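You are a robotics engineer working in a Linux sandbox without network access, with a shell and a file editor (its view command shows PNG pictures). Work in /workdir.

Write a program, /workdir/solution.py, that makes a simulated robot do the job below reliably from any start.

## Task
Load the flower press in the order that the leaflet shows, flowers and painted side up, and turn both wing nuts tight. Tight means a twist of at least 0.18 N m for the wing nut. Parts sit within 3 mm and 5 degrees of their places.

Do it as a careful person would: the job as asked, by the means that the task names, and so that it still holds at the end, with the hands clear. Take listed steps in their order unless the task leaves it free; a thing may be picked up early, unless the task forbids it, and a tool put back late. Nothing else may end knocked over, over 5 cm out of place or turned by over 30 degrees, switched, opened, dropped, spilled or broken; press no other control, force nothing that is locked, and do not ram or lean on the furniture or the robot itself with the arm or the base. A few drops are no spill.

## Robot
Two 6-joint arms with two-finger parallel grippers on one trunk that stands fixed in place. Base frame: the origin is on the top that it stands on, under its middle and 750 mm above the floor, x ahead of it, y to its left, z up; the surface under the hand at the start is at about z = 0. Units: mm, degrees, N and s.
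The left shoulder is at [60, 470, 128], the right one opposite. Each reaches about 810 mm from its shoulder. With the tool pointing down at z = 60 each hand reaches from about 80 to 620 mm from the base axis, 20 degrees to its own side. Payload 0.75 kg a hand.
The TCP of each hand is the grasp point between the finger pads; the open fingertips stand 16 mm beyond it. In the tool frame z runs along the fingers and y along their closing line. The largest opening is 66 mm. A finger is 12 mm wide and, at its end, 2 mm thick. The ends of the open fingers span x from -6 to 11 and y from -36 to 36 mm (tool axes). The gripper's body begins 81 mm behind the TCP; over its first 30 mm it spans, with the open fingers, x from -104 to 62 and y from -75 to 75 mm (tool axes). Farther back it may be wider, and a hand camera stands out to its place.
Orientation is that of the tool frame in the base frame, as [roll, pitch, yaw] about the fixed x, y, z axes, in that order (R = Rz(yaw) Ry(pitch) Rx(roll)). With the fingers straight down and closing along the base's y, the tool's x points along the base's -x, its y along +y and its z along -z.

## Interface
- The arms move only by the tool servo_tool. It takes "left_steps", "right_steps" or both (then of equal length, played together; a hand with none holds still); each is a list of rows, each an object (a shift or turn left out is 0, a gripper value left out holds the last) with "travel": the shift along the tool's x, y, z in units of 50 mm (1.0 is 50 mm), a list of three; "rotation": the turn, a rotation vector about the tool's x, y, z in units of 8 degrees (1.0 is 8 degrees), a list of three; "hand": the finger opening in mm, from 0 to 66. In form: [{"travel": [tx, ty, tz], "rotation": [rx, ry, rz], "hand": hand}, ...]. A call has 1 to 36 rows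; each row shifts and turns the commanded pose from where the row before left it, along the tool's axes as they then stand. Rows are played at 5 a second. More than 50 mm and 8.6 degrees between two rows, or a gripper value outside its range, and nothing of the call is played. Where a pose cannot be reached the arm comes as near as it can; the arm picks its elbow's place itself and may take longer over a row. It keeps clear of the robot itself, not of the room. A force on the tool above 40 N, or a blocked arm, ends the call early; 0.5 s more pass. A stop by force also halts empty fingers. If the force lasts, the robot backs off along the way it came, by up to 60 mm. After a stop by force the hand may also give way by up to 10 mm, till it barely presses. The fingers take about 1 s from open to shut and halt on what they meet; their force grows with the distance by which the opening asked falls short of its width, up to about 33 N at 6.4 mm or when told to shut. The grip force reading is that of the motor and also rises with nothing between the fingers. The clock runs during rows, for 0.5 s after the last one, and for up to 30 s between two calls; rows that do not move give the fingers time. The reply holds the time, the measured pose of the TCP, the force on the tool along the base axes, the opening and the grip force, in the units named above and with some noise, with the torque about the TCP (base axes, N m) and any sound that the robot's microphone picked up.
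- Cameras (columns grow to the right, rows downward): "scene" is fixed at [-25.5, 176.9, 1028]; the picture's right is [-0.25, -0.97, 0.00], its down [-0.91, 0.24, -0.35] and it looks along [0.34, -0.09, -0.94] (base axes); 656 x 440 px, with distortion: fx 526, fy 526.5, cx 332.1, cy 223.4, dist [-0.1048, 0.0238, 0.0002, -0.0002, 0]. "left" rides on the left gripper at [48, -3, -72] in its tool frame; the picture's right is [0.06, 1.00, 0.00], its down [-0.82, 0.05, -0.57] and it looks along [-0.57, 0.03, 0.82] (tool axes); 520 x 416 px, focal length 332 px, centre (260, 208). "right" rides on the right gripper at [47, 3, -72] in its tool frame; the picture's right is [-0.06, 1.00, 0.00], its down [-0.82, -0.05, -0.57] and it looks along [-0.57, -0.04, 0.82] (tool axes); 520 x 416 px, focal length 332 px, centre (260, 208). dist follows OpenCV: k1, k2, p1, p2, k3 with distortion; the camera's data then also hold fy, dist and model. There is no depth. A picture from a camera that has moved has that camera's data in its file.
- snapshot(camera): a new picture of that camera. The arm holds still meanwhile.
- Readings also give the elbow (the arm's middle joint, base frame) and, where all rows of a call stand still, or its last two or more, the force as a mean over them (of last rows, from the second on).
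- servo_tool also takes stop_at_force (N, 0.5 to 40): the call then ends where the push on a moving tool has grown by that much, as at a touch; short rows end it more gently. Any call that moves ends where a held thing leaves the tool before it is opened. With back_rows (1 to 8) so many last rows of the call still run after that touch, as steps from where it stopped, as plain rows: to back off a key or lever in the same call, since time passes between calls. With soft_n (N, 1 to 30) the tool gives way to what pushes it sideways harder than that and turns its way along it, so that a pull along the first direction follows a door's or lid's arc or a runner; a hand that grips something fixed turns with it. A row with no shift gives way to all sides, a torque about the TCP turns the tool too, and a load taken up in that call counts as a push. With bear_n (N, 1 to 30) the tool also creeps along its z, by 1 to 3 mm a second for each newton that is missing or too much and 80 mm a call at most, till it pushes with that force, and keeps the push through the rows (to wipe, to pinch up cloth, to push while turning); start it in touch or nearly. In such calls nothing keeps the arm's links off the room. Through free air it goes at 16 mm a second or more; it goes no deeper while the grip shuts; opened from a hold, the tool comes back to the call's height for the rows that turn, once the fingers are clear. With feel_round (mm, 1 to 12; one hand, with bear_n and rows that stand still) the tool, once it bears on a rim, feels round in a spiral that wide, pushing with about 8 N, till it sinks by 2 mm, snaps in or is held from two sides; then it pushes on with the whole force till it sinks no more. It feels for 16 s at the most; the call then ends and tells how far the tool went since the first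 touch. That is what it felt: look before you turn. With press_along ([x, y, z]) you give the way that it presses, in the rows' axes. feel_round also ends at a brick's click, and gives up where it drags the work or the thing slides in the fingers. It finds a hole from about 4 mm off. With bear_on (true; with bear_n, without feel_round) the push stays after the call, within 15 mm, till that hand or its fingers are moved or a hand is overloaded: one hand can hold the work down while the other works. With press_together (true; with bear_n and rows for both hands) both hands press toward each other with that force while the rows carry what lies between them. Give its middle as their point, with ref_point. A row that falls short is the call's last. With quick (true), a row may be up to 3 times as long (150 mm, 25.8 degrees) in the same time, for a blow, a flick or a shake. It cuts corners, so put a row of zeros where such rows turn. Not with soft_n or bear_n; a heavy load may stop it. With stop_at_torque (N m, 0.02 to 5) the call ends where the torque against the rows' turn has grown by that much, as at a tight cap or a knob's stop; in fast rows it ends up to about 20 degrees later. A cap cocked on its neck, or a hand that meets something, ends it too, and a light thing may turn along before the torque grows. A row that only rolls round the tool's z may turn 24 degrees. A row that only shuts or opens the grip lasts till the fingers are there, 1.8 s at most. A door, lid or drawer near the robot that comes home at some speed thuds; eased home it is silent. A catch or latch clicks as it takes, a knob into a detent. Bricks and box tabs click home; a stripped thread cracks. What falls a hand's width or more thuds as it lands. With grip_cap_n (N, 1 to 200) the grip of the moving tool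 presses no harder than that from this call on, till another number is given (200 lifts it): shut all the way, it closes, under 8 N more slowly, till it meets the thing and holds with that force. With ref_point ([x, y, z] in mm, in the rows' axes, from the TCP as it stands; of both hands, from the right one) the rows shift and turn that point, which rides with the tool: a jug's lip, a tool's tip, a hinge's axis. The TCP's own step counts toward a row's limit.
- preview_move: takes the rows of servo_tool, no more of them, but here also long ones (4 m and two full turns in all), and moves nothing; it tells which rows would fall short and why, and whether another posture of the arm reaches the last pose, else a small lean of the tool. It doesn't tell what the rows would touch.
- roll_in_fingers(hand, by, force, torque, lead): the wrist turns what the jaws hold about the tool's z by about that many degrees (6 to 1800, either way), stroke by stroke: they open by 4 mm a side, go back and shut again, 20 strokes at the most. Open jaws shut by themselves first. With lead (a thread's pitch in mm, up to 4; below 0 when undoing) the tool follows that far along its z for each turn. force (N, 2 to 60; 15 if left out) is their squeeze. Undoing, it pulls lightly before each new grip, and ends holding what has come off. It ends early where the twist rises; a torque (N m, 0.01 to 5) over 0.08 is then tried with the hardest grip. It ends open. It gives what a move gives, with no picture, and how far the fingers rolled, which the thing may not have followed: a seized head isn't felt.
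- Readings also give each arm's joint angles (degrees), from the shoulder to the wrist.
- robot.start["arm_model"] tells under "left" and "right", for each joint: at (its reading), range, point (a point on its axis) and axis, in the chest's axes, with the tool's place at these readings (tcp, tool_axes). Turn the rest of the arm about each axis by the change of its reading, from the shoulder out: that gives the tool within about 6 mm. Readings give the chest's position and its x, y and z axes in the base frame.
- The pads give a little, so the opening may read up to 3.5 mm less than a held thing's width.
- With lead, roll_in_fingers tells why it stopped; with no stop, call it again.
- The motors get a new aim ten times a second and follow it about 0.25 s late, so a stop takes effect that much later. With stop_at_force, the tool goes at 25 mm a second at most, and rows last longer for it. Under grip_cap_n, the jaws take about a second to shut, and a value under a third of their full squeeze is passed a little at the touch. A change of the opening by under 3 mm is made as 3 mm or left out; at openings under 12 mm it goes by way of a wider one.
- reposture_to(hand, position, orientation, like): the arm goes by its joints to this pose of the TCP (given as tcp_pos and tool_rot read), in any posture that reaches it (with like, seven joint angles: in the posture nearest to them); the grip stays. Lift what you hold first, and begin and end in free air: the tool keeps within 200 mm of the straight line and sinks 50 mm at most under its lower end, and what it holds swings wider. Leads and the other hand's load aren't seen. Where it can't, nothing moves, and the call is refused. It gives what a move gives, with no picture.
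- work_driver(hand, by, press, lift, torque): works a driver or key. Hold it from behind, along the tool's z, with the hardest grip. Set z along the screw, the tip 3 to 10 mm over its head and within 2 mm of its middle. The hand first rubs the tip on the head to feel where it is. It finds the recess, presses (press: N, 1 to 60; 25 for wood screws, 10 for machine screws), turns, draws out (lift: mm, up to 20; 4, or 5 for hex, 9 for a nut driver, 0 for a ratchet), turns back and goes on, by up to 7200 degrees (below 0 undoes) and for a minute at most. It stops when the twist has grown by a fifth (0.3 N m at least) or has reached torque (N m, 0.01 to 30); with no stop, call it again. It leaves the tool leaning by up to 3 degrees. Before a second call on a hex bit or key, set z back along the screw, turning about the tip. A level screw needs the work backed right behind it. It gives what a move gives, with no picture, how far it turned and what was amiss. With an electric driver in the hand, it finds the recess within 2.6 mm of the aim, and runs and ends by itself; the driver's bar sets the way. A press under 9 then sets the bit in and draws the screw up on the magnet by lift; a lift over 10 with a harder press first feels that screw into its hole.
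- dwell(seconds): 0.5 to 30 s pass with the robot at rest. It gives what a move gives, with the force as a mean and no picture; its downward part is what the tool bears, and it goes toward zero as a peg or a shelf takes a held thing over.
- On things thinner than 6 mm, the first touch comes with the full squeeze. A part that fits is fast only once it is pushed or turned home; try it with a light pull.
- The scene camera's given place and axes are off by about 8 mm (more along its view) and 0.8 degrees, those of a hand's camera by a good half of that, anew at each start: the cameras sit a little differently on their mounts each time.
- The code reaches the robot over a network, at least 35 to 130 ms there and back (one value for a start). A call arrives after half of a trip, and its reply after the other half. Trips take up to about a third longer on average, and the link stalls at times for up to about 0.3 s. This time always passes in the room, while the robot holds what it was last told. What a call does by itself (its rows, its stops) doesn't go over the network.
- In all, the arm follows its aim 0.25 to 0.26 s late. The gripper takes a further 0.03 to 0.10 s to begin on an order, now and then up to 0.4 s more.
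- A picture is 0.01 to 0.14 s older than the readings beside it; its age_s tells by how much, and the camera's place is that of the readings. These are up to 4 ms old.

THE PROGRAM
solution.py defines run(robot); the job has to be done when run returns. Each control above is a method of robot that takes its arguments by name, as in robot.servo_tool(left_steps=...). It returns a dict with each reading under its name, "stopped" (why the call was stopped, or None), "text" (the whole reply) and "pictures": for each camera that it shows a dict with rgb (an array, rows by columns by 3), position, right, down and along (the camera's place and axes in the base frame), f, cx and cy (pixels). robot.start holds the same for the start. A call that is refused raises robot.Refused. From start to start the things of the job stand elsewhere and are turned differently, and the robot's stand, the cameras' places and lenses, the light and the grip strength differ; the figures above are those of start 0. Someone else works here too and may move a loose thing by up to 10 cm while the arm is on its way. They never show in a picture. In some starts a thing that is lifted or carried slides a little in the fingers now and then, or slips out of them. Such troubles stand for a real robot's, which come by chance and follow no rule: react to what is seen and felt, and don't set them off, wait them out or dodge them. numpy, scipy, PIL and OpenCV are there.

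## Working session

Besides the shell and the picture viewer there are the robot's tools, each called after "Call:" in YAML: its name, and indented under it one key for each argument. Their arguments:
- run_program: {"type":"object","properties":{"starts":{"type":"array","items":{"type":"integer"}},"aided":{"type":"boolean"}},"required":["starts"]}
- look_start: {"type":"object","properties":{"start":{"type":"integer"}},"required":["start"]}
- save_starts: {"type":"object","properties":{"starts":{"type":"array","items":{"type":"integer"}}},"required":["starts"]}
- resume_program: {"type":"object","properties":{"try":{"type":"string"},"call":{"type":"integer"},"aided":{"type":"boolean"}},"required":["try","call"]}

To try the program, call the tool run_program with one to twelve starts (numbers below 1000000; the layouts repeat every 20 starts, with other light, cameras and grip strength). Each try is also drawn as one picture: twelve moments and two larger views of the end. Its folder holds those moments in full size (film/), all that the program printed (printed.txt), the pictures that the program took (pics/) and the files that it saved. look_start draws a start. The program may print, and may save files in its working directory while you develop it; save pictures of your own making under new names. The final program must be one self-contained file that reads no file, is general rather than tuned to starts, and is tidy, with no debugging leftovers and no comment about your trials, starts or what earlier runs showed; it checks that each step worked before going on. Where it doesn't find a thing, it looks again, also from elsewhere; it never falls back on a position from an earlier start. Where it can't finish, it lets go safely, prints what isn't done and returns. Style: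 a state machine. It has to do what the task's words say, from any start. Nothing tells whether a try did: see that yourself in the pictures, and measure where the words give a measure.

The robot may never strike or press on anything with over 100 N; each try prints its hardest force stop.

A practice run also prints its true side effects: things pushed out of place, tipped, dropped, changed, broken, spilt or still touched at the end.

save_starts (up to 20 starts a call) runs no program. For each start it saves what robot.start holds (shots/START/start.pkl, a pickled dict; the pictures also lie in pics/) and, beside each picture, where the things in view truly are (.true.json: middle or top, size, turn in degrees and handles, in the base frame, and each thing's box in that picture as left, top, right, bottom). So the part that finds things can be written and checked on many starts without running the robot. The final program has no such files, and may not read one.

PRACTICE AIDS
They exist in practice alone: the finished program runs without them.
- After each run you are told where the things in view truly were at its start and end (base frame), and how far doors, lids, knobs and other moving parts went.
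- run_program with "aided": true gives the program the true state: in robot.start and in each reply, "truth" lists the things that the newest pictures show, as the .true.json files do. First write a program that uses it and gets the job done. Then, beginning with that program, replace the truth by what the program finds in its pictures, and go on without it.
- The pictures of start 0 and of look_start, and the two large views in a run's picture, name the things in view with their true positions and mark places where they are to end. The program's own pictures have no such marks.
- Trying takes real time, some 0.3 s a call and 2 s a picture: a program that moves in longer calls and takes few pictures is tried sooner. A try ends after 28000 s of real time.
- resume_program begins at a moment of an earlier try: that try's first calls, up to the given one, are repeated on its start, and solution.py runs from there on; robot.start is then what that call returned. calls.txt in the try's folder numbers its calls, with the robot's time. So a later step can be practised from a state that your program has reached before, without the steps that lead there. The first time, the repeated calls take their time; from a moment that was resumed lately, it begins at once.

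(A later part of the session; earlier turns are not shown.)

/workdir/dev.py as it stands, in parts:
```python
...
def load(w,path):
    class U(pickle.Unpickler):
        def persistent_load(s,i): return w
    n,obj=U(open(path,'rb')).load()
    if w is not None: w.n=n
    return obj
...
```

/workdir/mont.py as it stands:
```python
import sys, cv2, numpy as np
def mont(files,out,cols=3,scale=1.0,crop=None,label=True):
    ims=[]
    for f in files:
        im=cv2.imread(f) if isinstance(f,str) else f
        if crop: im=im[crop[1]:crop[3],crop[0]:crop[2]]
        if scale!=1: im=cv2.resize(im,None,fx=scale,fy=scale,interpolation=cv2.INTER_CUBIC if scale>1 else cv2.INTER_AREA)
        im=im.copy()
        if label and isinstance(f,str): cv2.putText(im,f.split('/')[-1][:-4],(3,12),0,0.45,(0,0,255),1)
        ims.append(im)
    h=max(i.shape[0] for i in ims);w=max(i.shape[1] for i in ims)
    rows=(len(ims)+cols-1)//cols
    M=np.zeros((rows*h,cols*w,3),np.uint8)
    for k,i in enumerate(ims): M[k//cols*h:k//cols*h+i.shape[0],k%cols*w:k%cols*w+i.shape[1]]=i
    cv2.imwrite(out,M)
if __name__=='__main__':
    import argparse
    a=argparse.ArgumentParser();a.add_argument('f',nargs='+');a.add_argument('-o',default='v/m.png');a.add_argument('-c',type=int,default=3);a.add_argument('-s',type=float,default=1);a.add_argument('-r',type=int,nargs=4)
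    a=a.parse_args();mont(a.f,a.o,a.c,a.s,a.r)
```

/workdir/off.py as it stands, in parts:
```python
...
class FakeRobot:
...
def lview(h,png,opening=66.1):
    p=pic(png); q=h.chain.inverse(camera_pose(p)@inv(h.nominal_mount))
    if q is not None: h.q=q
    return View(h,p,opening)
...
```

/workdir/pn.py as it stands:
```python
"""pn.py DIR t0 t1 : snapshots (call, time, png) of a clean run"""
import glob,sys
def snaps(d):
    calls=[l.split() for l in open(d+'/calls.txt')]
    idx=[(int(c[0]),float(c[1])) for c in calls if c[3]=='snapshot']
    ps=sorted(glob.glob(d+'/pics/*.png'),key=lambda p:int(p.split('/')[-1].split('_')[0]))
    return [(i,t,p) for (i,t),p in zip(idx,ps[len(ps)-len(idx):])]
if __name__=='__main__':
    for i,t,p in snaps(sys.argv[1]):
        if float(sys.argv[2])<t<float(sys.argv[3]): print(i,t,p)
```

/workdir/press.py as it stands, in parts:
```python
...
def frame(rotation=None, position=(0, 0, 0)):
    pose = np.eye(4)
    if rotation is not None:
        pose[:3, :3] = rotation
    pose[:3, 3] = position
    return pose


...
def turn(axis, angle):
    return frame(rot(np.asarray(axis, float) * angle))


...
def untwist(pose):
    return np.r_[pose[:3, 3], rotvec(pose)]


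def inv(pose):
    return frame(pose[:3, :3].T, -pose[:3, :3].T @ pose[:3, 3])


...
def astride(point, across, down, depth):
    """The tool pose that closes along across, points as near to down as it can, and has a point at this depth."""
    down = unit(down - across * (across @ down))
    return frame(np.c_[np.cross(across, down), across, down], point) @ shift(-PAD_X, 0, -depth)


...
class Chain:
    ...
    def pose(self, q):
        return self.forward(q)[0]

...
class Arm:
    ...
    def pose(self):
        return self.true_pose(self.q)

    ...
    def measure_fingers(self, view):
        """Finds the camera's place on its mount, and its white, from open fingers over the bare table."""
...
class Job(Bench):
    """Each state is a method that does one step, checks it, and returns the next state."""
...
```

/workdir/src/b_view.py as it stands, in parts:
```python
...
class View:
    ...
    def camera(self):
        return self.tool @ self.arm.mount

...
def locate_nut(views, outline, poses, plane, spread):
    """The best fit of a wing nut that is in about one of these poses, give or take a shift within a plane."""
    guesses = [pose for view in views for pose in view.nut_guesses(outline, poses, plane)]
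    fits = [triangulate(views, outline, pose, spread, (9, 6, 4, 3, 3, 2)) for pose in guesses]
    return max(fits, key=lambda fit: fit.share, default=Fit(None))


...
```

```bash
cd /workdir && P=runs/059_start204/pics; python3 mont.py $P/494_right.png $P/496_right.png $P/498_right.png $P/500_right.png $P/502_right.png $P/514_left.png $P/519_left.png $P/525_left.png $P/530_left.png -o v/m.png -c 3 -s 0.9; python3 pn.py runs/059_start204 1000 1100
```

```text
494 1005.1 runs/059_start204/pics/548_left.png
498 1013.0 runs/059_start204/pics/552_right.png
500 1016.1 runs/059_start204/pics/554_right.png
502 1020.1 runs/059_start204/pics/556_right.png
505 1026.6 runs/059_start204/pics/559_right.png
507 1029.4 runs/059_start204/pics/561_right.png
509 1032.2 runs/059_start204/pics/563_right.png
511 1034.9 runs/059_start204/pics/565_right.png
513 1037.7 runs/059_start204/pics/567_right.png
515 1040.4 runs/059_start204/pics/569_right.png
517 1043.2 runs/059_start204/pics/571_right.png
519 1045.9 runs/059_start204/pics/573_right.png
521 1048.7 runs/059_start204/pics/575_right.png
523 1051.4 runs/059_start204/pics/577_right.png
525 1054.2 runs/059_start204/pics/579_right.png
527 1056.9 runs/059_start204/pics/582_right.png
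529 1059.6 runs/059_start204/pics/584_right.png
531 1062.2 runs/059_start204/pics/586_right.png
533 1065.0 runs/059_start204/pics/588_right.png
535 1067.8 runs/059_start204/pics/590_right.png
537 1070.5 runs/059_start204/pics/592_right.png
539 1073.3 runs/059_start204/pics/594_right.png
541 1076.0 runs/059_start204/pics/596_right.png
543 1078.8 runs/059_start204/pics/598_right.png
545 1081.5 runs/059_start204/pics/600_right.png
547 1084.0 runs/059_start204/pics/602_right.png
549 1086.8 runs/059_start204/pics/604_right.png
551 1089.5 runs/059_start204/pics/606_right.png
553 1092.2 runs/059_start204/pics/608_right.png
555 1094.8 runs/059_start204/pics/610_right.png
557 1097.5 runs/059_start204/pics/612_right.png
```

View /workdir/v/m.png

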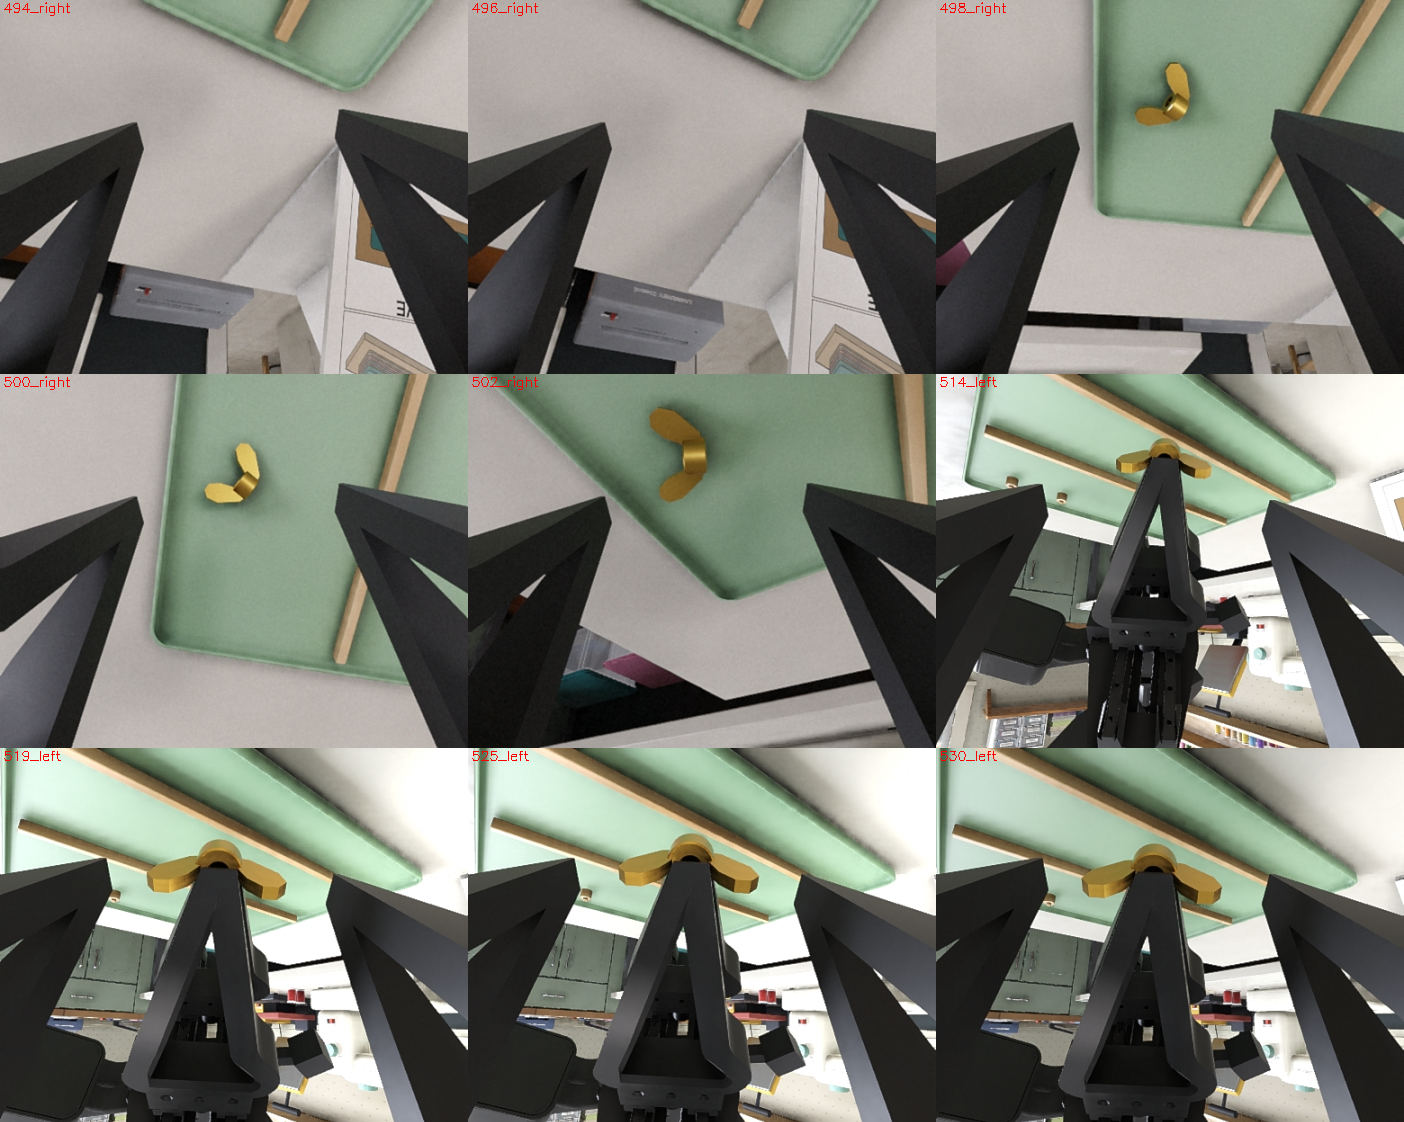

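```bash
cd /workdir && awk '$2>955 && $2<1030' runs/059_start204/calls.txt | tr '\n' ';'; echo; python3 pn.py runs/059_start204 740 850; ls runs/059_start204/film; cat runs/059_start204/pics/530_left.json; awk '$2>760 && $2<830' runs/059_start204/calls.txt | tr '\n' ';'
```

```text
471 955.5 s servo_tool;472 955.6 s snapshot;473 959.5 s servo_tool;474 962.9 s servo_tool;475 966.3 s servo_tool;476 969.8 s servo_tool;477 969.9 s snapshot;478 973.9 s servo_tool;479 974.9 s servo_tool;480 979.7 s servo_tool;481 983.4 s servo_tool;482 984.9 s servo_tool;483 985.8 s servo_tool;484 986.6 s servo_tool;485 988.2 s servo_tool;486 989.8 s servo_tool;487 994.0 s servo_tool;488 995.2 s servo_tool;489 996.0 s servo_tool;490 999.0 s servo_tool;491 1000.8 s servo_tool;492 1002.6 s servo_tool;493 1005.0 s servo_tool;494 1005.1 s snapshot;495 1007.9 s servo_tool;496 1009.8 s servo_tool;497 1012.9 s servo_tool;498 1013.0 s snapshot;499 1016.0 s servo_tool;500 1016.1 s snapshot;501 1020.1 s servo_tool;502 1020.1 s snapshot;503 1022.5 s servo_tool;504 1026.5 s servo_tool;505 1026.6 s snapshot;506 1029.3 s servo_tool;507 1029.4 s snapshot;
381 741.5 runs/059_start204/pics/429_right.png
385 746.1 runs/059_start204/pics/433_right.png
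387 750.1 runs/059_start204/pics/435_right.png
389 753.4 runs/059_start204/pics/437_right.png
391 755.8 runs/059_start204/pics/439_right.png
393 760.6 runs/059_start204/pics/441_right.png
408 803.7 runs/059_start204/pics/457_left.png
413 818.4 runs/059_start204/pics/463_left.png
418 832.6 runs/059_start204/pics/468_left.png
423 840.5 runs/059_start204/pics/473_left.png
00_0s.png
01_57s.png
02_119s.png
03_171s.png
04_277s.png
05_426s.png
06_655s.png
07_856s.png
08_1057s.png
09_1239s.png
10_1528s.png
11_1854s.png
{"position": [219.5, -60.6, 140.7], "right": [0.7889, 0.6129, -0.0448], "down": [0.2198, -0.2133, 0.9519], "along": [0.5739, -0.7609, -0.3029], "f": 332.0, "cx": 260.0, "cy": 208.0, "age_s": 0.047}392 760.5 s servo_tool;393 760.6 s snapshot;394 762.4 s servo_tool;395 766.0 s servo_tool;396 769.4 s servo_tool;397 772.8 s servo_tool;398 776.2 s servo_tool;399 777.6 s servo_tool;400 779.0 s servo_tool;401 780.0 s servo_tool;402 780.8 s servo_tool;403 786.8 s servo_tool;404 788.4 s servo_tool;405 796.2 s servo_tool;406 800.6 s servo_tool;407 803.6 s servo_tool;408 803.7 s snapshot;409 808.2 s servo_tool;410 811.6 s servo_tool;411 815.0 s servo_tool;412 818.4 s servo_tool;413 818.4 s snapshot;414 822.4 s servo_tool;415 825.8 s servo_tool;416 829.1 s servo_tool;
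```

```bash
cd /workdir && P=runs/059_start204/pics; python3 mont.py $P/457_left.png $P/463_left.png $P/468_left.png $P/473_left.png $P/548_left.png $P/552_right.png $P/554_right.png $P/556_right.png $P/559_right.png -o v/m.png -c 3 -s 0.9; for f in 457_left 463_left 468_left 514_left 519_left 525_left 530_left; do cat $P/$f.json | cut -c1-140; echo; done
```

```text
{"position": [200.8, -36.6, 171.2], "right": [0.7793, 0.6241, -0.0579], "down": [0.21, -0.1729, 0.9623], "along": [0.5905, -0.762, -0.2657],

{"position": [229.6, -68.0, 154.3], "right": [0.8372, 0.5469, -0.0051], "down": [0.3061, -0.4607, 0.8331], "along": [0.4532, -0.699, -0.5531

{"position": [228.6, -70.3, 161.8], "right": [0.8372, 0.5468, -0.0118], "down": [0.3043, -0.4477, 0.8409], "along": [0.4545, -0.7075, -0.541

{"position": [200.3, -37.1, 172.4], "right": [0.7824, 0.6204, -0.0545], "down": [0.207, -0.1766, 0.9623], "along": [0.5874, -0.7641, -0.2666

{"position": [219.6, -60.5, 142.5], "right": [0.7884, 0.6129, -0.0525], "down": [0.2234, -0.2058, 0.9528], "along": [0.5731, -0.7629, -0.299

{"position": [220.1, -61.3, 143.5], "right": [0.7932, 0.6061, -0.059], "down": [0.2267, -0.2039, 0.9524], "along": [0.5652, -0.7688, -0.2992

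{"position": [219.5, -60.6, 140.7], "right": [0.7889, 0.6129, -0.0448], "down": [0.2198, -0.2133, 0.9519], "along": [0.5739, -0.7609, -0.302
```

View /workdir/v/m.png

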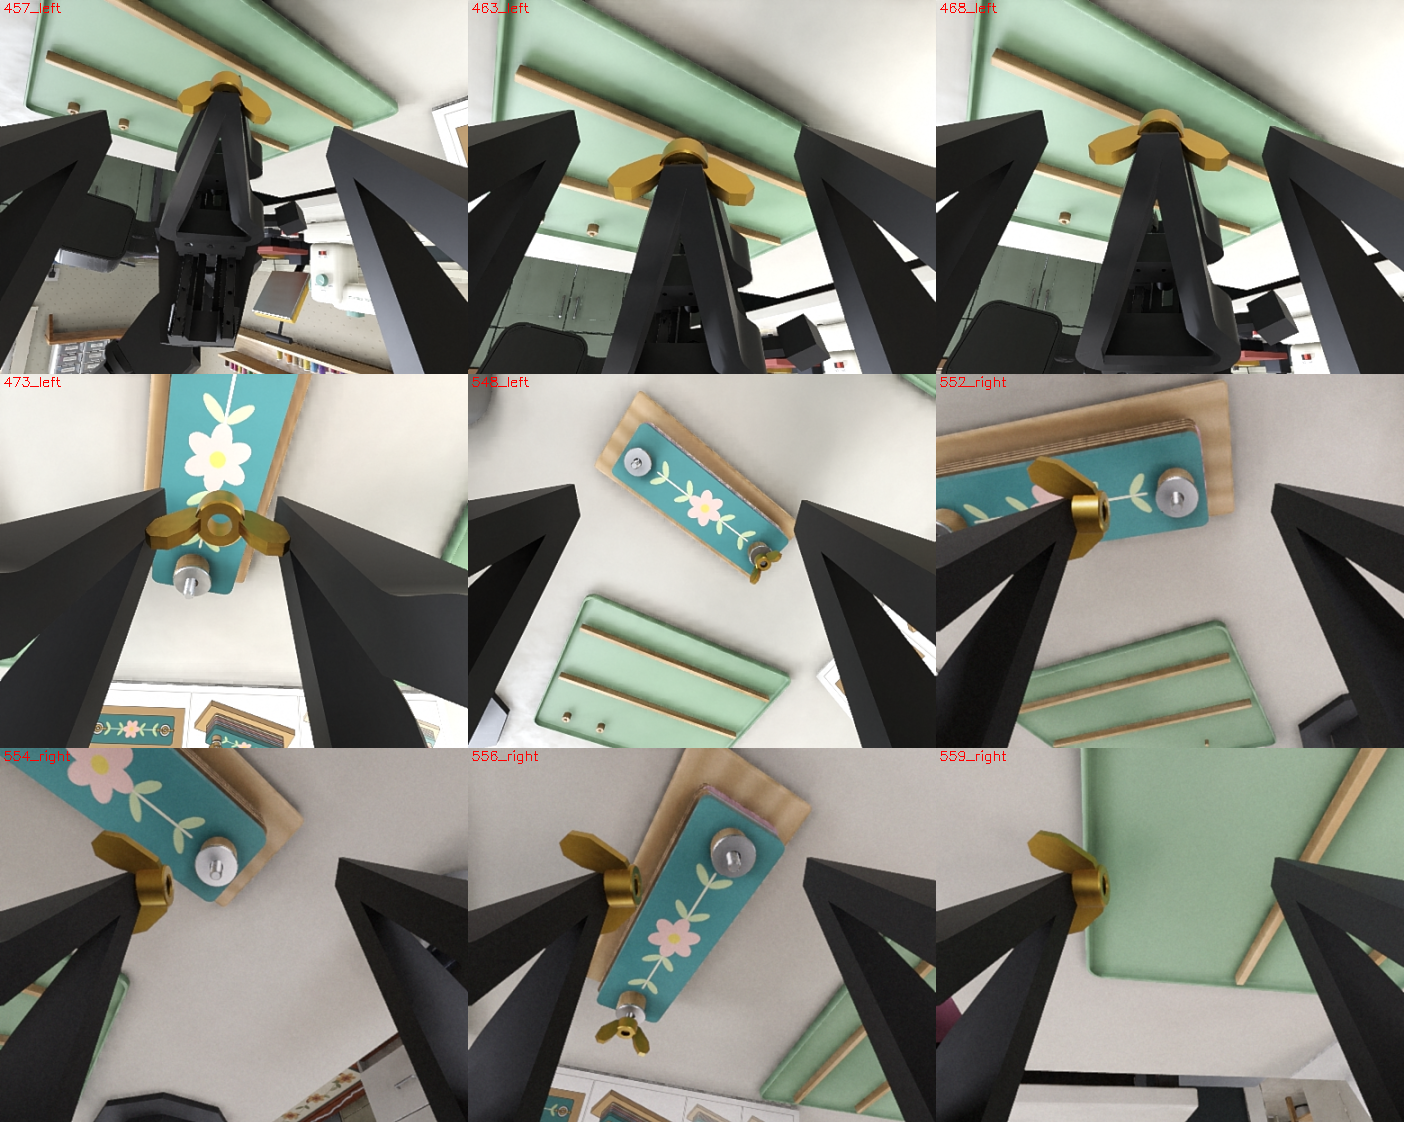

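```bash
cd /workdir && cat hk.py off.py; grep -h -B1 -A1 "pass" runs/057_start140/out.txt | head -40
```

```text
from exp1 import *
import traceback
def guarded(f):
    def run(robot):
        try: f(robot)
        except Exception: pr(traceback.format_exc())
    return run
def ntrue(w): return true(w,'nut')
def nxy(p): return np.r_[p[:3,3],np.degrees(np.arctan2(p[1,1],p[0,1])),tilt(p),np.degrees(np.arcsin(p[2,1]))]
class Stop(BaseException): pass
def hooks(w,J,until=None):
    n=[0]; t0=time.time()
    def shot(v,pose,name):
        n[0]+=1; u=np.clip(v.project(pose[:3,3]).astype(int)*2,130,[910,700])
        cv2.imwrite(f'n{n[0]:02d}_{name}.png',draw(v,[(nut_outline,pose)],2)[u[1]-130:u[1]+130,u[0]-130:u[0]+130])
    def hook(what,h,*a):
        while P.LOG: pr('  ringcheck',*P.LOG.pop(0))
        if what=='state':
            pr('STATE',a[0],(J.parts or [None])[0],'t',round(w.t),'call',w.n,'real',round(time.time()-t0),None if J.base is None else xyh(J.base)[[0,1,3]],true(w,'base')[:1])
            if a[0] not in('survey',):
                with open(f'ck_{w.n}.pkl','wb') as f: Pk(f).dump((w.n,J))
            if until and until(a[0],J): raise Stop
        elif what=='trouble': pr('TROUBLE',round(w.t),'call',w.n,*a,J.link.reply.get('stopped'))
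        elif what=='hover':
            on,held=a; pr('  hover',round(w.t),untwist(inv(h.over(on,11))@h.pose)[[0,1,2,5]],'held',rd(held))
        elif what=='end':
            on,ends,fit=a; pr('  end',ends,round(fit.share,2),fit.count,rd(fit.pose))
        elif what=='laid':
            v,kind,f,p=a; pr('  laid',kind,(f.pose-p)[:3,3],round(f.share,2),f.count,v.plate_kind(f.pose))
        elif what=='plate':
            f,p,v,kind=a
            if f.pose is not None: pr('  plate',xyh(f.pose),(f.pose-p)[:3,3],round(f.share,2),f.count,v.plate_kind(f.pose))
        elif what=='close':
            f,p=a; pr('  close',(f.pose-p)[:3,3],round(f.share,2),f.count)
        elif what=='ring':
            f,vs,kind=a; pr('  ring',None if f.pose is None else xyh(f.pose),round(f.share,2),f.count,[t[0] for t in true(w,kind)])
        elif what=='gripped': pr('  gripped',a[0],a[1][:3,3],a[2])
        elif what=='nut':
            f,vs=a[:2]
            if f.pose is None: pr('  nut none'); return
            pr('  nut',round(w.t),nxy(f.pose),round(f.share,2),f.count,*a[2:],ntrue(w)); shot(vs[0],inv(vs[0].camera)@f.pose,'nut')
        elif what=='before':
            v,f,nut=a; pr('  before',round(w.t),(f.pose-nut)[:3,3],round(f.share,2),f.count); shot(v,inv(v.camera)@f.pose,'before')
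        elif what=='pass':
            v,f,nut=a
            if f.pose is None: pr('  pass none'); shot(v,inv(v.camera)@nut,'pass')
            else: pr('  pass',round(w.t),untwist(inv(nut)@f.pose),'in tool',rd(inv(h.pose)@f.pose),round(f.share,2),f.count,h.other.opening); shot(v,inv(v.camera)@f.pose,'pass')
        elif what=='held':
            v,f=a; pr('  held',round(w.t),rd(f.pose),round(f.share,2),f.count,ntrue(w)); shot(v,inv(h.mount)@f.pose,'held')
        elif what=='meet':
            v,f,nut=a
            if f.pose is None: pr('  meet none'); return
            pr('  meet',round(w.t),'q6',round(h.q[5]),(inv(h.pose)@f.pose)[:3,3],'dyaw',round(wrap(heading(f.pose)-heading(nut),180),1),round(f.share,2),f.count,f.pose[:3,3],true(w,'base'),ntrue(w))
        elif what=='pressing':
            pr('  pressing',round(w.t),(h.pose-a[0])[:3,3],J.link.reply[h.side+'_wrist_force'])
        else: pr(' ',what,round(w.t),*a)
    Bench.hook=staticmethod(hook)
def go(robot,until=None,ck=None,state="survey",over=False):
    w=Wrap(robot); J=load(w,ck) if ck else Job(w)
    if ck:
        J.link.robot=w
        if 'left_tcp_pos' in robot.start: J.link.reply=robot.start
    hooks(w,J,until)
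    if over: override(w)
    try: J.run(getattr(J,state)); pr('END',round(w.t),J.undone())
    except Stop: pr('stopped early')
    except Exception: pr(traceback.format_exc())
def override(w):
    """in_place is logged but the truth decides"""
    real=Bench.in_place
    def f(self,hand,kind,end):
        said=real(self,hand,kind,end)
        while P.LOG: pr('  check',*P.LOG.pop(0))
        pose=self.bolt(end,self.stack+self.covered[end<0]*abs(end)+THICKNESS[kind]/2)
        d=min([np.linalg.norm(np.array(t[0])-pose[:3,3]) for t in true(w,kind)]+[99])
        pr('  IN_PLACE',kind,end,said,round(d,1),[t for t in true(w,kind) if np.linalg.norm(np.array(t[0])-pose[:3,3])<60])
        return said or d<7
    Bench.in_place=f
def nuts_only(robot,ck=None):
    """skips plates and rings; stops before tightening"""
    w=Wrap(robot); J=load(w,ck) if ck else Job(w)
    if ck:
        J.link.robot=w
        if 'left_tcp_pos' in robot.start: J.link.reply=robot.start
        for h in J.hands: h.glints=[]
        J.__dict__.pop('glints',None)
        J.carrier,J.held,J.nut_tries=J.right,None,0
    real=Job.next_step
    def nxt(self):
        if len(self.parts)>2: self.parts=self.parts[-2:]; self.covered=[15.,15.]
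        return real(self)
    Job.next_step=nxt
    hooks(w,J,lambda s,J:s=='tighten')
    try: J.run(J.next_step() if ck else J.survey); pr('END',round(w.t),J.undone())
    except Stop: pr('stopped early')
    except Exception: pr(traceback.format_exc())
"""offline helpers"""
import pickle, time, json, glob, numpy as np, cv2
import press as P
from press import *
from dev import load, draw, xyh
from mont import mont
np.set_printoptions(precision=2,suppress=True,linewidth=170)
class FakeRobot:
    def __init__(s,start): s.start=start
def pic(png):
    d=json.load(open(png[:-4]+'.json')); d['rgb']=cv2.imread(png)[...,::-1].copy(); return d
def lview(h,png,opening=66.1):
    p=pic(png); q=h.chain.inverse(camera_pose(p)@inv(h.nominal_mount))
    if q is not None: h.q=q
    return View(h,p,opening)
def last(): return sorted(glob.glob('/workdir/runs/*'))[-1]

class End(BaseException): pass
def records(d):
    out=[]
    with open(d+'/rec.pkl','rb') as f:
        while True:
            try: out.append(pickle.load(f))
            except EOFError: return out
class Replay:
    """gives back the recorded replies of a run, with its pictures"""
    class Refused(Exception): pass
    def __init__(s,d,n0=0):
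        s.start=pickle.load(open(d+'/start.pkl','rb')); s.recs=records(d); s.i=0; s.n=n0; s.truth=s.start.get('truth'); s.t=0
        pngs=[p for p in sorted(glob.glob(d+'/pics/*.png'))]
        ns=sum(r[0]=='snapshot' for r in s.recs); s.pngs=pngs[len(pngs)-ns:]; s.k=0
    def __getattr__(s,name):
        def g(**k):
            if s.i>=len(s.recs): raise End('recording over')
            n,a,r=s.recs[s.i]; s.i+=1; s.n+=1
            if n!=name: raise End(f'diverged at {s.n}: {name} for {n}')
            if isinstance(r,str): raise s.Refused(r)
            if name=='snapshot':
                s.png=s.pngs[s.k]; s.k+=1
                r['pictures'][a['camera']]['rgb']=cv2.imread(s.png)[...,::-1].copy()
            if r.get('truth'): s.truth=r['truth']
            s.t=r.get('time_s',s.t)
            return r
        return g
  gripped 12.5 [  2.94 -10.98  14.93] 13.3
STATE pass_nut ('nut', 1) t 769 call 391 real 1249 [273.39   9.66  -6.46] [([278.0, 12.0, 41.0], -6.0, 0)]
  pass 784 [-1.33 -0.06 -0.21 -2.59 -5.87 -1.15] in tool [-2.03  0.04 46.15 -1.64 -6.15 -2.11] 1.0 38.0 13.3
  pass 792 [-0.59 -0.44 -0.97  1.99  1.33  0.97] in tool [ 2.15 -1.77  4.46  1.74  1.16  1.  ] 0.98 41.0 13.3
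  held 800 [ 3.37 -0.65  4.9   0.94 -0.19 -0.3 ] 0.96 54.0 [([355.0, -380.0, 12.0], -28.0, 90), ([270.0, 19.0, 130.0], -90.0, 1)]
--
  gripped 12.5 [  3.68 -12.46  12.89] 11.0
STATE pass_nut ('nut', -1) t 872 call 438 real 1400 [274.31   9.11  -6.37] [([278.0, 12.0, 41.0], -6.0, 0)]
  pass 881 [-4.46 -0.2  -0.11  6.74  1.27 -0.29] in tool [ 4.45 -0.66 50.8   6.6   0.97 -0.33] 0.97 37.0 11.0
  pass 892 [-0.97 -0.62 -1.04 -0.24  0.28  0.04] in tool [ 3.31 -0.94  5.8  -0.18  0.27  0.28] 0.98 40.0 10.8
  held 900 [ 4.16 -0.55  6.14  0.65 -0.34  0.17] 0.96 55.0 [([269.0, 20.0, 123.0], -89.0, 2), ([345.0, 5.0, 85.0], -96.0, 0)]
```

```bash
cd /workdir && for d in runs/057_* runs/054_*; do echo $d $(grep -h "^  pass\|^  held" $d/out.txt | sed -E 's/.*in tool (\[[^]]*\]) ([0-9.]+) ([0-9.]+).*/\1 \2/; s/^  held ([0-9]+) (\[[^]]*\]) ([0-9.]+).*/HELD \2 \3;/' | grep -v "4[0-9]\.[0-9]* .*\] \|5[0-9]\.[0-9]* .*\] " | tr -s ' '); done
```

```text
runs/057_start140 [ 2.15 -1.77 4.46 1.74 1.16 1. ] 0.98 HELD [ 3.37 -0.65 4.9 0.94 -0.19 -0.3 ] 0.96; [ 3.31 -0.94 5.8 -0.18 0.27 0.28] 0.98 HELD [ 4.16 -0.55 6.14 0.65 -0.34 0.17] 0.96;
runs/057_start141 [ 2.95 -1.14 5.16 -1.07 -0.12 -0.32] 1.0 HELD [ 3.19 -0.15 5.05 -0.49 -0.28 -0.08] 0.96; [ 3.63 -0.95 6.89 17.26 35.65 173.01] 0.91 [ 1.48 -0.37 3.57 -0.8 0.5 179.26] 0.98 HELD [ 1.55 -0.07 2.74 0.26 -1.13 -0.51] 0.94;
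runs/057_start142 [ 3.69 -1.18 4.91 -0.47 0.29 -0.2 ] 0.95 HELD [ 5.31 0.09 4.79 -0.35 0.67 -0.4 ] 0.98; [ 4.09 -1.42 3.76 0.43 -1.26 0.78] 1.0 HELD [ 3.86 0.01 4.23 0.27 -0.97 0.78] 0.94;
runs/057_start143 [ 2.26 -2.38 5.93 3.12 1.02 1.96] 0.85 HELD [ 1.81 -0.31 4.87 1.03 0.12 -0.19] 0.96; [ 2.44 -0.09 4.05 1.68 -3.15 -179.3 ] 0.93 HELD [ 2.67 -0.39 4.77 -2.04 -0.68 0.35] 0.92;
runs/057_start144 [ 3.1 0.41 4.47 0.65 1.39 -0.42] 0.93 HELD [ 3.08 0.09 4.83 1.73 -0.03 0.33] 0.89; [ 7.51 -1.01 8.44 0.51 0.31 0.17] 0.9 [ 1.9 -0.2 3.62 -1.72 0.08 -0.93] 0.98 HELD [ 1.48 0.07 -1.42 -0.86 -1.18 -0.81] 0.88;
runs/057_start145 [ 1.63 -1.25 2.88 1.33 1.65 -179.13] 0.95 HELD [ 1.67 -0.27 0.14 1.11 -1.1 0.41] 1.0; HELD [ 0.75 -0.08 4.48 -0.34 1.11 0. ] 0.96;
runs/057_start147 [ 1.05 -0.93 4.52 -2.11 5.68 -177.35] 0.78 HELD [ 2.56 -0.53 0.48 0.14 -0.1 2.04] 0.81; [ 5.2 -0.29 6.49 0.3 5.69 178.98] 0.95 [ 2.47 -0.68 3.7 -0.63 4.76 -177.61] 0.88 HELD [ 3.81 -0.15 3.43 2.36 -0.1 1.78] 0.94;
runs/057_start148 [ 4.56 -1.59 5.99 -1.28 0.48 -0.48] 1.0 HELD [ 4.46 -0.22 6.43 -0.68 0.39 -0.53] 1.0; [ 4.23 -0.48 5.81 0.99 0.32 0.07] 1.0 HELD [ 3.38 -0.23 6.43 0.53 -0.14 -0.09] 0.98;
runs/057_start149 [ 3.66 0.03 5.91 0.37 2.67 179.66] 0.93 HELD [ 3.97 0.09 6.22 -0.54 -0.41 -0.29] 0.96; HELD [ 1.56 -0.29 4.39 1.14 1.25 0.63] 0.96;
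runs/057_start150 [ 7.93 0.95 7.14 0.83 3.06 179.67] 1.0 [ 3.1 -0.54 6.05 1.1 1.23 -179.58] 1.0 HELD [ 2.38 0.04 5. 1.36 -0.72 1.08] 0.93; HELD [3.42 0.43 4.3 0.98 1.19 0.38] 0.98;
runs/057_start151 [ 2.72 -1.72 3.74 0.46 -1.62 -179.13] 0.98 HELD [ 1.68 -0.49 4.47 -1.68 -0.47 -0.02] 0.95; [ 2.95 -1.3 3.51 -0.87 2.95 179.05] 1.0 HELD [ 3.1 -0.53 4.63 -1.17 -0.39 -0.41] 0.93; HELD [ 1.74 -0.39 3.95 0.29 -0.22 -0.18] 0.96;
runs/057_start153 [ 4.06 -1.2 4.68 -2.04 -0.01 -0.43] 0.93 HELD [ 3.92 -0.5 5.56 -1.31 -0.62 -0.37] 0.89; [ 2.32 0.65 4.03 1.12 0.03 -179.47] 0.98 HELD [ 2.78 -0.31 4.89 -0.06 -1.1 0.56] 0.98;
runs/054_start115 [ 6.19 -0.21 5.71 -1.55 0.35 0.12] 0.95 [ 1.26 -0.8 3.63 1.63 -0.17 0.91] 0.98 HELD [ 1.29 0.15 4.55 0.18 -0.72 -0.26] 0.93; [ 0.99 -1.25 4.37 -1.08 0.15 -0.74] 1.0 HELD [ 0.97 0.2 5.05 0.05 -0.05 -0.47] 0.89;
runs/054_start116 [ 4.05 -0.67 5.41 -0.29 2.16 179.94] 1.0 HELD [ 4.53 -0.79 6.26 -0.19 -0.25 0.53] 0.94; [ 4.88 -1.18 1.14 -12.1 21.23 -176.17] 0.88 [ 3.29 -0.56 3.67 -1.02 1.2 179.67] 0.98 HELD [ 4.05 -0.75 4.27 -0.15 -1.21 -0.22] 0.93;
runs/054_start120 [ 5.26 -0.83 5.61 3.43 -0.44 1.01] 1.0 [ 2.61 0.8 4.51 -0.15 0.08 -0.26] 0.93 HELD [ 2.56 0.09 2.97 -0.23 0.08 0.16] 0.93; [ 6.72 -0.25 9.24 1.13 -0.18 1. ] 1.0 [ 3.06 -0.03 4.23 0.53 0.19 0.27] 0.95 HELD [2. 0.18 0.54 0.1 0.23 0.16] 0.92;
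runs/054_start121 [ 2.55 -2.11 4.22 -1.97 -0.23 0.07] 0.98 HELD [ 2.76 -0.4 4.19 -1.41 -0.8 0.21] 0.93; [ 3.65 -0.97 5.14 -6.88 -0.54 -179.11] 0.93 HELD [ 4.45 -0.3 5.2 1.29 3.97 0.37] 0.98;
runs/054_start122 [ 2.1 -1.26 5.17 -0.97 -0.38 -0.28] 0.98 HELD [ 2.66 0.01 5.52 0.43 -0.93 0.19] 0.98; [ 3.98 -1.57 1.22 -2.45 0.09 -0.74] 0.95 HELD [ 4.47 -0.16 1.74 -2.94 -0.05 -1.16] 0.94;
runs/054_start123 [ 1.06 -0.24 1.84 1.82 -0.46 1.52] 0.9 HELD [ 2.78 -0.33 4.54 0.58 -0.93 0.86] 0.95; [ 3.22 -2.1 5.18 -0.28 1.93 179.97] 0.98 HELD [ 2.93 -0.34 3.79 -0.04 -0.41 0.39] 0.93;
runs/054_start124 [ 3.94 -1.09 5.25 -6.38 -1.29 -1.53] 0.97 HELD [ 4.18 -0.6 5.78 -5.17 -1.4 -0.77] 0.94; [ 3.71 -1.47 5.93 0.83 -0.21 0.51] 0.97 HELD [ 3.81 -0.21 6.73 0.62 -1.06 0.47] 0.91;
runs/054_start125 [ 3.94 -0.35 6.79 1.8 -1.61 -179.78] 0.95 HELD [ 4.22 0.24 7.82 -0.15 -1.03 0.26] 0.98; HELD [ 1.14 0.17 4.99 -1.19 0.81 0.2 ] 0.93;
runs/054_start126 [ 4.82 -1.34 6.34 1. -0.07 0.43] 1.0 HELD [ 5.46 -0.1 7.81 1.38 -0.77 0.35] 0.96; HELD [ 1.34 0.06 2.7 -1.55 0.88 -0.28] 0.96;
runs/054_start127 [ 3.3 -1.67 4.43 -2.72 0.07 -1.04] 0.93 HELD [ 3.29 -0.83 1.28 -4.35 -0.5 -0.81] 0.9; [ 3.61 -0.17 7.02 -3.52 15.38 175.7 ] 0.92 [ 2.19 0.39 5.26 -0.52 1.52 -179.45] 0.95 HELD [ 2.58 -0.51 2.74 1.07 0.51 0.04] 0.94;
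runs/054_start130 [ 4.3 -0.3 7.4 0.28 3.38 179.5 ] 1.0 [ 4.21 -0.5 5.54 0.13 -0.16 -179.6 ] 1.0 HELD [ 3.86 -0.04 2.04 2.89 -0.98 0.9 ] 0.96; HELD [ 2.85 0.15 2.48 2.73 0.39 -0.15] 1.0;
runs/054_start135 [-0.31 -0.39 2.28 -0.17 -0.62 -0.32] 0.93 [-0.7 -1.4 1.5 0.87 -0.56 0.37] 0.93 [ 3.4 -0.52 3.7 -1.21 0.04 -0.35] 1.0 HELD [ 2.53 0.32 4.93 0.5 -0.83 0.33] 1.0; [ 6.11 -1.53 8.19 -2.73 -0.06 -0.84] 0.98 [ 1.9 -1.23 3.05 2.38 0.1 1.51] 0.95 HELD [ 1.9 0.29 4.12 1.67 -0.59 0.89] 0.98;
```

Call:
save_starts:
  starts: [204,207,208]

```text
shots/204: start.pkl, pics/000_scene.true.json, pics/000_right.true.json, pics/000_left.true.json
shots/207: start.pkl, pics/000_scene.true.json, pics/000_right.true.json, pics/000_left.true.json
shots/208: start.pkl, pics/000_scene.true.json, pics/000_right.true.json, pics/000_left.true.json
```

```bash
cd /workdir && cat src/e_job.py | sed -n 1,174p
```

```text
# ---------------------------------------------------------------- the work

def trailing(base, end, targets, steps=12):
    """The ways (x, y, heading) that the base takes when one bolt is dragged straight to each of the targets."""
    lever = end * HOLE_X
    bolt = apply(base, X * lever)[:2]
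    step, yaw, path = (targets - bolt) / steps, np.full(len(targets), np.radians(heading(base))), []
    for count in range(1, steps + 1):
        yaw = yaw + (np.cos(yaw) * step[:, 1] - np.sin(yaw) * step[:, 0]) * lever / (BASE_GYRATION ** 2 + lever ** 2)
        path.append(np.c_[bolt + count * step - lever * np.c_[np.cos(yaw), np.sin(yaw)], np.degrees(yaw)])


class Bench:
    """Both hands, the press, and the skills that the states are made of."""

    def __init__(self, robot):
        self.link = Link(robot)
        self.left = Hand(self.link, "left", ["card"])
        self.right = Hand(self.link, "right", ["lavender", "fern", "daisy", "board"])
        self.hands = [self.left, self.right]
        self.left.other, self.right.other = self.right, self.left
        self.base = self.home = self.lane = None
        self.stack, self.covered = 0.0, [0.0, 0.0]
        self.turned = {1: 0.0, -1: 0.0}

    def use(self, hand):
        """Clears the middle of the table for this hand."""
        hand.other.stand_by()
        return hand

    # The base

    def base_in(self, view, search=True):
        """Finds the base in a view and keeps its pose; returns the fit, or None.

        Without search, only a clearly better match elsewhere replaces the one near its last pose.
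        """
        if view is None:
            return None
        fit, outline = Fit(None), base_outline(self.stack, self.covered)
        for aside, reach in ((0, 10), (0, 0), (4, 0), (-4, 0)):
            if self.base is not None and not fit.good(0.72):
                fit = max(fit, view.locate(outline, self.base @ shift(y=aside), reach, 6), key=lambda fit: fit.count)
        if search or not fit.good(0.9, 0):
            found = view.base(self.stack, self.covered)
            if found.share > fit.share + 0.05 and found.count > fit.count and found.good(0.62 if search else 0.9):
                fit = found
        if not fit.good():
            return None
        self.base = levelled(fit.pose, BASE_TOP, 0.0 if self.base is None else heading(self.base))
        return fit

    def find_base(self, hand):
        self.use(hand)
        spots = [(315, 0, 0), (315, -70, 30), (315, 70, -30), (230, 0, -50), (400, 0, 0)]
        for x, y, swing in ([] if self.base is None else [(*self.base[:2, 3], 0)]) + spots:
            if self.base_in(hand.view_from((x, y, 15), hand.outward((x, y)) + swing, 310)):
                return self.base
        raise Trouble("the base is not to be seen")

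    def align_arms(self, seen):
        """Turns each arm's picture of the table about its first joint till both agree on the base."""
        def residuals(angles):
            a, b = (hand.swivelled(angle) @ pose for hand, angle, pose in zip(self.hands, angles, seen))
            return np.r_[(a - b)[:2, 3], wrap(heading(a) - heading(b), 180) / 0.3, angles / 2]

        for hand, angle, pose in zip(self.hands, gauss_newton(residuals, np.zeros(2), 2)[0], seen):
            hand.errors[0] += angle
            hand.things = {name: hand.swivelled(angle) @ place for name, place in hand.things.items()}
            self.base = levelled(hand.swivelled(angle) @ pose, BASE_TOP, heading(self.base))

    def plan_drag(self):
        """The hand, the bolt and the base's way that bring it nearest to the work place, clear of the trays."""
        grid, plans = np.arange(-120, 121, 4.0), []
        for hand, end in itertools.product(self.hands, (1, -1)):
            bolt, shoulder = apply(self.base, X * end * HOLE_X)[:2], hand.chain.shoulder[:2]
            if np.linalg.norm(bolt - shoulder) < 565:
                targets = bolt + np.array([(x, y) for x in grid for y in grid])
                path = trailing(self.base, end, targets[np.linalg.norm(targets - shoulder, axis=1) < 560])
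                x, y, yaw = path.transpose(2, 0, 1)
                half = BASE_LENGTH / 2 * abs(np.sin(np.radians(yaw))) + BASE_WIDTH / 2 * abs(np.cos(np.radians(yaw)))
                over = np.maximum(y + half - self.lane[0], self.lane[1] - y + half).clip(0) + (WORK_X - 40 - x).clip(0)
                skew = wrap(yaw[-1], 180)
                cost = ((x[-1] - WORK_X) ** 2 + y[-1] ** 2 + (1.7 * skew) ** 2 + (y[-1] + HOLE_X * np.radians(skew)) ** 2
                        + (20 * (over - over[0].min()).clip(0).max(0)) ** 2 + 0.01 * np.linalg.norm(bolt - shoulder))
                plans.append((cost.min(), hand, end, path[:, cost.argmin()]))
        if not plans:
            raise Trouble("the base is out of reach")
        return min(plans, key=lambda plan: plan[0])[1:]

    def base_near(self, pose, distance, angle):
        return apart(self.base, pose) < distance and abs(wrap(heading(self.base) - heading(pose), 180)) < angle

    def bolt(self, end, height=0.0):
        """The pose of the far (1) or the near (-1) bolt at this height over the base's top."""
        return levelled(self.base, BASE_TOP + height, 0) @ shift(end * HOLE_X)

    def drag_base(self):
        """Drags the base by a bolt toward the work place, with a finger behind the bolt."""
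        hand, end, path = self.plan_drag()
        self.use(hand)
        bolt = apply(self.base, [end * HOLE_X, 0, self.stack + TIP_Z + 8])
        x, y, _ = apply(flat(*path[-1, :2], 0, path[-1, 2]), X * end * HOLE_X) - bolt
        swing = wrap(np.degrees(np.arctan2(x, -y)) - hand.outward(bolt), 180)
        grasp = pointing_down(bolt, hand.outward(bolt) + swing) @ shift(-TIP_X)
        hand.travel(grasp, step=25, hand=40.0)
        hand.hover(grasp, (2, 4, 5), rounds=2)
        if hand.grip(0) > 2:
            self.home = self.base if self.home is None else self.home
            hand.move(*(flat(x, y, BASE_TOP, yaw) @ inv(self.base) @ grasp for x, y, yaw in path), step=12)
            self.base = flat(*path[-1, :2], BASE_TOP, path[-1, 2])
        hand.grip(40)
        hand.travel(shift(z=TRAVEL_Z - hand.pose[2, 3]) @ hand.pose, hand=OPEN)
        self.find_base(hand)

    def slide_press(self, goal):
        """Takes the loaded press by its board, turns it and slides it to a pose."""
        hand = min(self.hands, key=lambda hand: max(apart(end, shift(*hand.chain.shoulder)) for end in (goal, self.base)))
        self.find_base(hand)
        self.home = self.base if self.home is None else self.home
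        swing, middle = wrap(heading(goal) - heading(self.base)), self.base[:3, 3]
        yaw = heading(levelled(self.base, 0, hand.outward(middle) - swing / 2))
        grasp = pointing_down(middle + Z * (self.stack - THICKNESS["board"] + 1 + TIP_Z), yaw) @ shift(-TIP_X)
        hand.travel(shift(z=50) @ grasp, hand=OPEN)
        hand.touch_down(grasp, 20, (4, 2, 5))
        if abs(hand.grip(0) - PLATE_WIDTH + 1.5) > 3.5:
            raise Trouble("the press was missed")
        held = inv(self.base) @ shift(z=3) @ grasp
        hand.move(self.base @ turn(Z, swing) @ held, goal @ held, step=12, rest=2)
        self.base = levelled(hand.pose @ inv(held), BASE_TOP, heading(goal))
        hand.grip(OPEN)
        hand.back_out()
        self.find_base(hand)

    def study_base(self):
        """Calibrates both arms on the base, and learns how to turn the watcher's sight of it into the worker's."""
        near, aside = {}, {}
        for hand in self.hands:
            self.use(hand)
            name, middle, yaw = ("base", len(hand.sightings)), self.base[:3, 3], wrap(heading(self.base), 180)
            views = [hand.view_from(middle, yaw - hand.sign * swing, 240, 15) for swing in (180, 90)]
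            for back in (100, 60):
                hand.travel(pointing_down((middle[0] - back, middle[1], TRAVEL_Z), yaw), rest=3)
                views.append(hand.look())
            hand.stand_by()
            views.append(hand.look())
            hand.doubt = 3.0
            fits = [self.base_in(view, search=False) for view in views]
            if not all(fits[2:]):
                raise Trouble("the base is not where it was")
            for view, fit in zip(views, fits):
                if fit:
                    hand.note(view, name, BASE_TOP, fit)
            hand.calibrate()
            hand.doubt = 1.0
            near[hand], aside[hand] = views[2:4], views[4]
        self.align_arms([self.sight(near[hand]) for hand in self.hands])
        for hand in self.hands:
            hand.hearsay = self.sight(near[hand]) @ inv(self.sight([aside[hand.other]]))

    def sight(self, views):
        """The base's pose as a mean over views that show it."""
        poses = [self.base for view in views if self.base_in(view, search=False)]
        if not poses:
            raise Trouble("the base is not where it was")
        return flat(*np.mean([pose[:3, 3] for pose in poses], 0), heading(poses[0]) + np.mean(
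            [wrap(heading(pose) - heading(poses[0])) for pose in poses]))

    def watch(self, hand):
        """The base's pose for a working hand, as the other hand sees it; its x axis points away from the robot."""
        hand.other.stand_by()
        return levelled(hand.hearsay @ self.sight([hand.other.look()]), BASE_TOP, 0)
```

```bash
cd /workdir && cat > t90.py <<'E'
from off import *
from pn import snaps
d='runs/059_start204'
start=pickle.load(open('shots/204/start.pkl','rb'))
J=Job(FakeRobot(start)); h=J.left
S=snaps(d)
first=[p for i,t,p in S if 'left' in p][0]
print(h.measure_fingers(lview(h,first)),h.errors[8:])
for n in (457,463,468,514,519,525,530):
    v=lview(h,f'{d}/pics/{n}_left.png')
    z=48 if n in(457,514) else 4
    nut=h.pose@frame(np.diag([-1,1,-1.]),(2.5,0,z))
    poses=[nut@turn(Z,yaw)@turn(Y,lean)@turn(X,roll) for yaw in range(-36,37,9) for lean in range(-18,19,9) for roll in range(-24,25,12)]
    fit=locate_nut([v],wings_outline,poses,v.camera[:3,:2].T,(5,5,4,6,6,8))
    grasp=astride(fit.pose[:3,3],fit.pose[:3,1]*np.sign(fit.pose[:3,1]@h.pose[:3,1]),-fit.pose[:3,2],4)
    print(n,round(fit.share,2),fit.count,'miss',untwist(inv(grasp)@h.pose),'nut',fit.pose[:3,3],'q',h.q)
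E
python3 t90.py; grep -n "def locate_nut" -A28 src/b_view.py
```

```text
True [ 4.26  0.84  8.46 -0.21  0.21 -0.68]
457 1.0 43.0 miss [ 16.74  -2.13 -40.68  -1.22 -17.23  -5.56] nut [ 269.3  -126.6   109.69] q [ 75.7   27.18  75.93 -19.76  40.84  32.89]
463 0.9 36.0 miss [4.62 0.94 8.2  0.32 0.99 0.72] nut [ 267.75 -128.01  108.81] q [72.47 47.69 41.46 -5.65 70.28 13.12]
468 0.98 40.0 miss [-1.08 -0.94  0.65  0.69  0.58  0.69] nut [ 267.39 -127.99  108.19] q [72.6  47.69 40.05 -5.54 70.82 13.22]
514 1.0 38.0 miss [ -0.53  -1.46 -45.51  -0.27  -2.14  -0.4 ] nut [ 267.59 -124.72  105.5 ] q [ 75.79  27.24  75.59 -19.64  41.18  32.47]
519 0.97 37.0 miss [-4.84  0.95 -2.85 -0.14 -0.18 -0.14] nut [ 267.15 -125.12  104.14] q [ 74.12  35.25  67.49 -16.27  42.25  28.13]
525 0.95 37.0 miss [-6.49  0.17 -3.42  1.11 -0.16  0.31] nut [ 267.06 -125.19  103.67] q [ 73.97  35.33  67.17 -15.3   42.17  27.09]
530 0.92 37.0 miss [-3.83  1.04 -2.06 -0.44 -0.17  0.12] nut [ 267.24 -125.29  103.26] q [ 74.21  35.53  67.31 -16.63  42.55  28.21]
533:def locate_nut(views, outline, poses, plane, spread):
534-    """The best fit of a wing nut that is in about one of these poses, give or take a shift within a plane."""
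535-    guesses = [pose for view in views for pose in view.nut_guesses(outline, poses, plane)]
536-    fits = [triangulate(views, outline, pose, spread, (9, 6, 4, 3, 3, 2)) for pose in guesses]
537-    return max(fits, key=lambda fit: fit.share, default=Fit(None))
538-
539-
540-# ---------------------------------------------------------------- the leaflet
541-
542-# How strongly a panel that shows each plate is tinted green, yellow, pink and blue.
543-DRAWN = {"card": (0.01, 0.33, 0.01, 0.01), "lavender": (0.0, 0.13, 0.02, 0.0), "fern": (0.0, 0.12, 0.14, 0.0),
544-         "daisy": (0.12, 0.13, 0.02, 0.07), "board": (0.42, 0.13, 0.0, 0.0)}
545-
546-
547-def stroke(y, height, length, slope=0.0):
548-    """Points along a line on the leaflet's sheet, given by its middle, in the leaflet's frame."""
549-    along = np.linspace(-length / 2, length / 2, 14)
550-    return apply(turn(Y, LEAFLET_LEAN), np.c_[0 * along, y + along, height + slope * along])
551-
552-
553-def locate_leaflet(views):
554-    """The leaflet's pose, found by its two drawings of the finished press, and how well they match (0 to 1)."""
555-    teal = np.vstack([stroke(-143, 38, 80), stroke(-143, 57, 80), stroke(-22, 53, 70, 0.25)])
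556-    brown = np.vstack([stroke(-143, 29, 100), stroke(-143, 66, 100), stroke(-15, 29, 80, 0.24)])
557-    paper = np.vstack([stroke(-143, 16, 100), stroke(-143, 79, 100), stroke(-15, 14, 80, 0.24)])
558-    layers = []
559-    for view in views:
560-        tints = [np.clip(-view.red / 0.3, 0, 1), np.clip(-view.blue / 0.35, 0, 1) * (view.red > 0)]
561-        layers += [(view, image.astype(np.float32), points)
```

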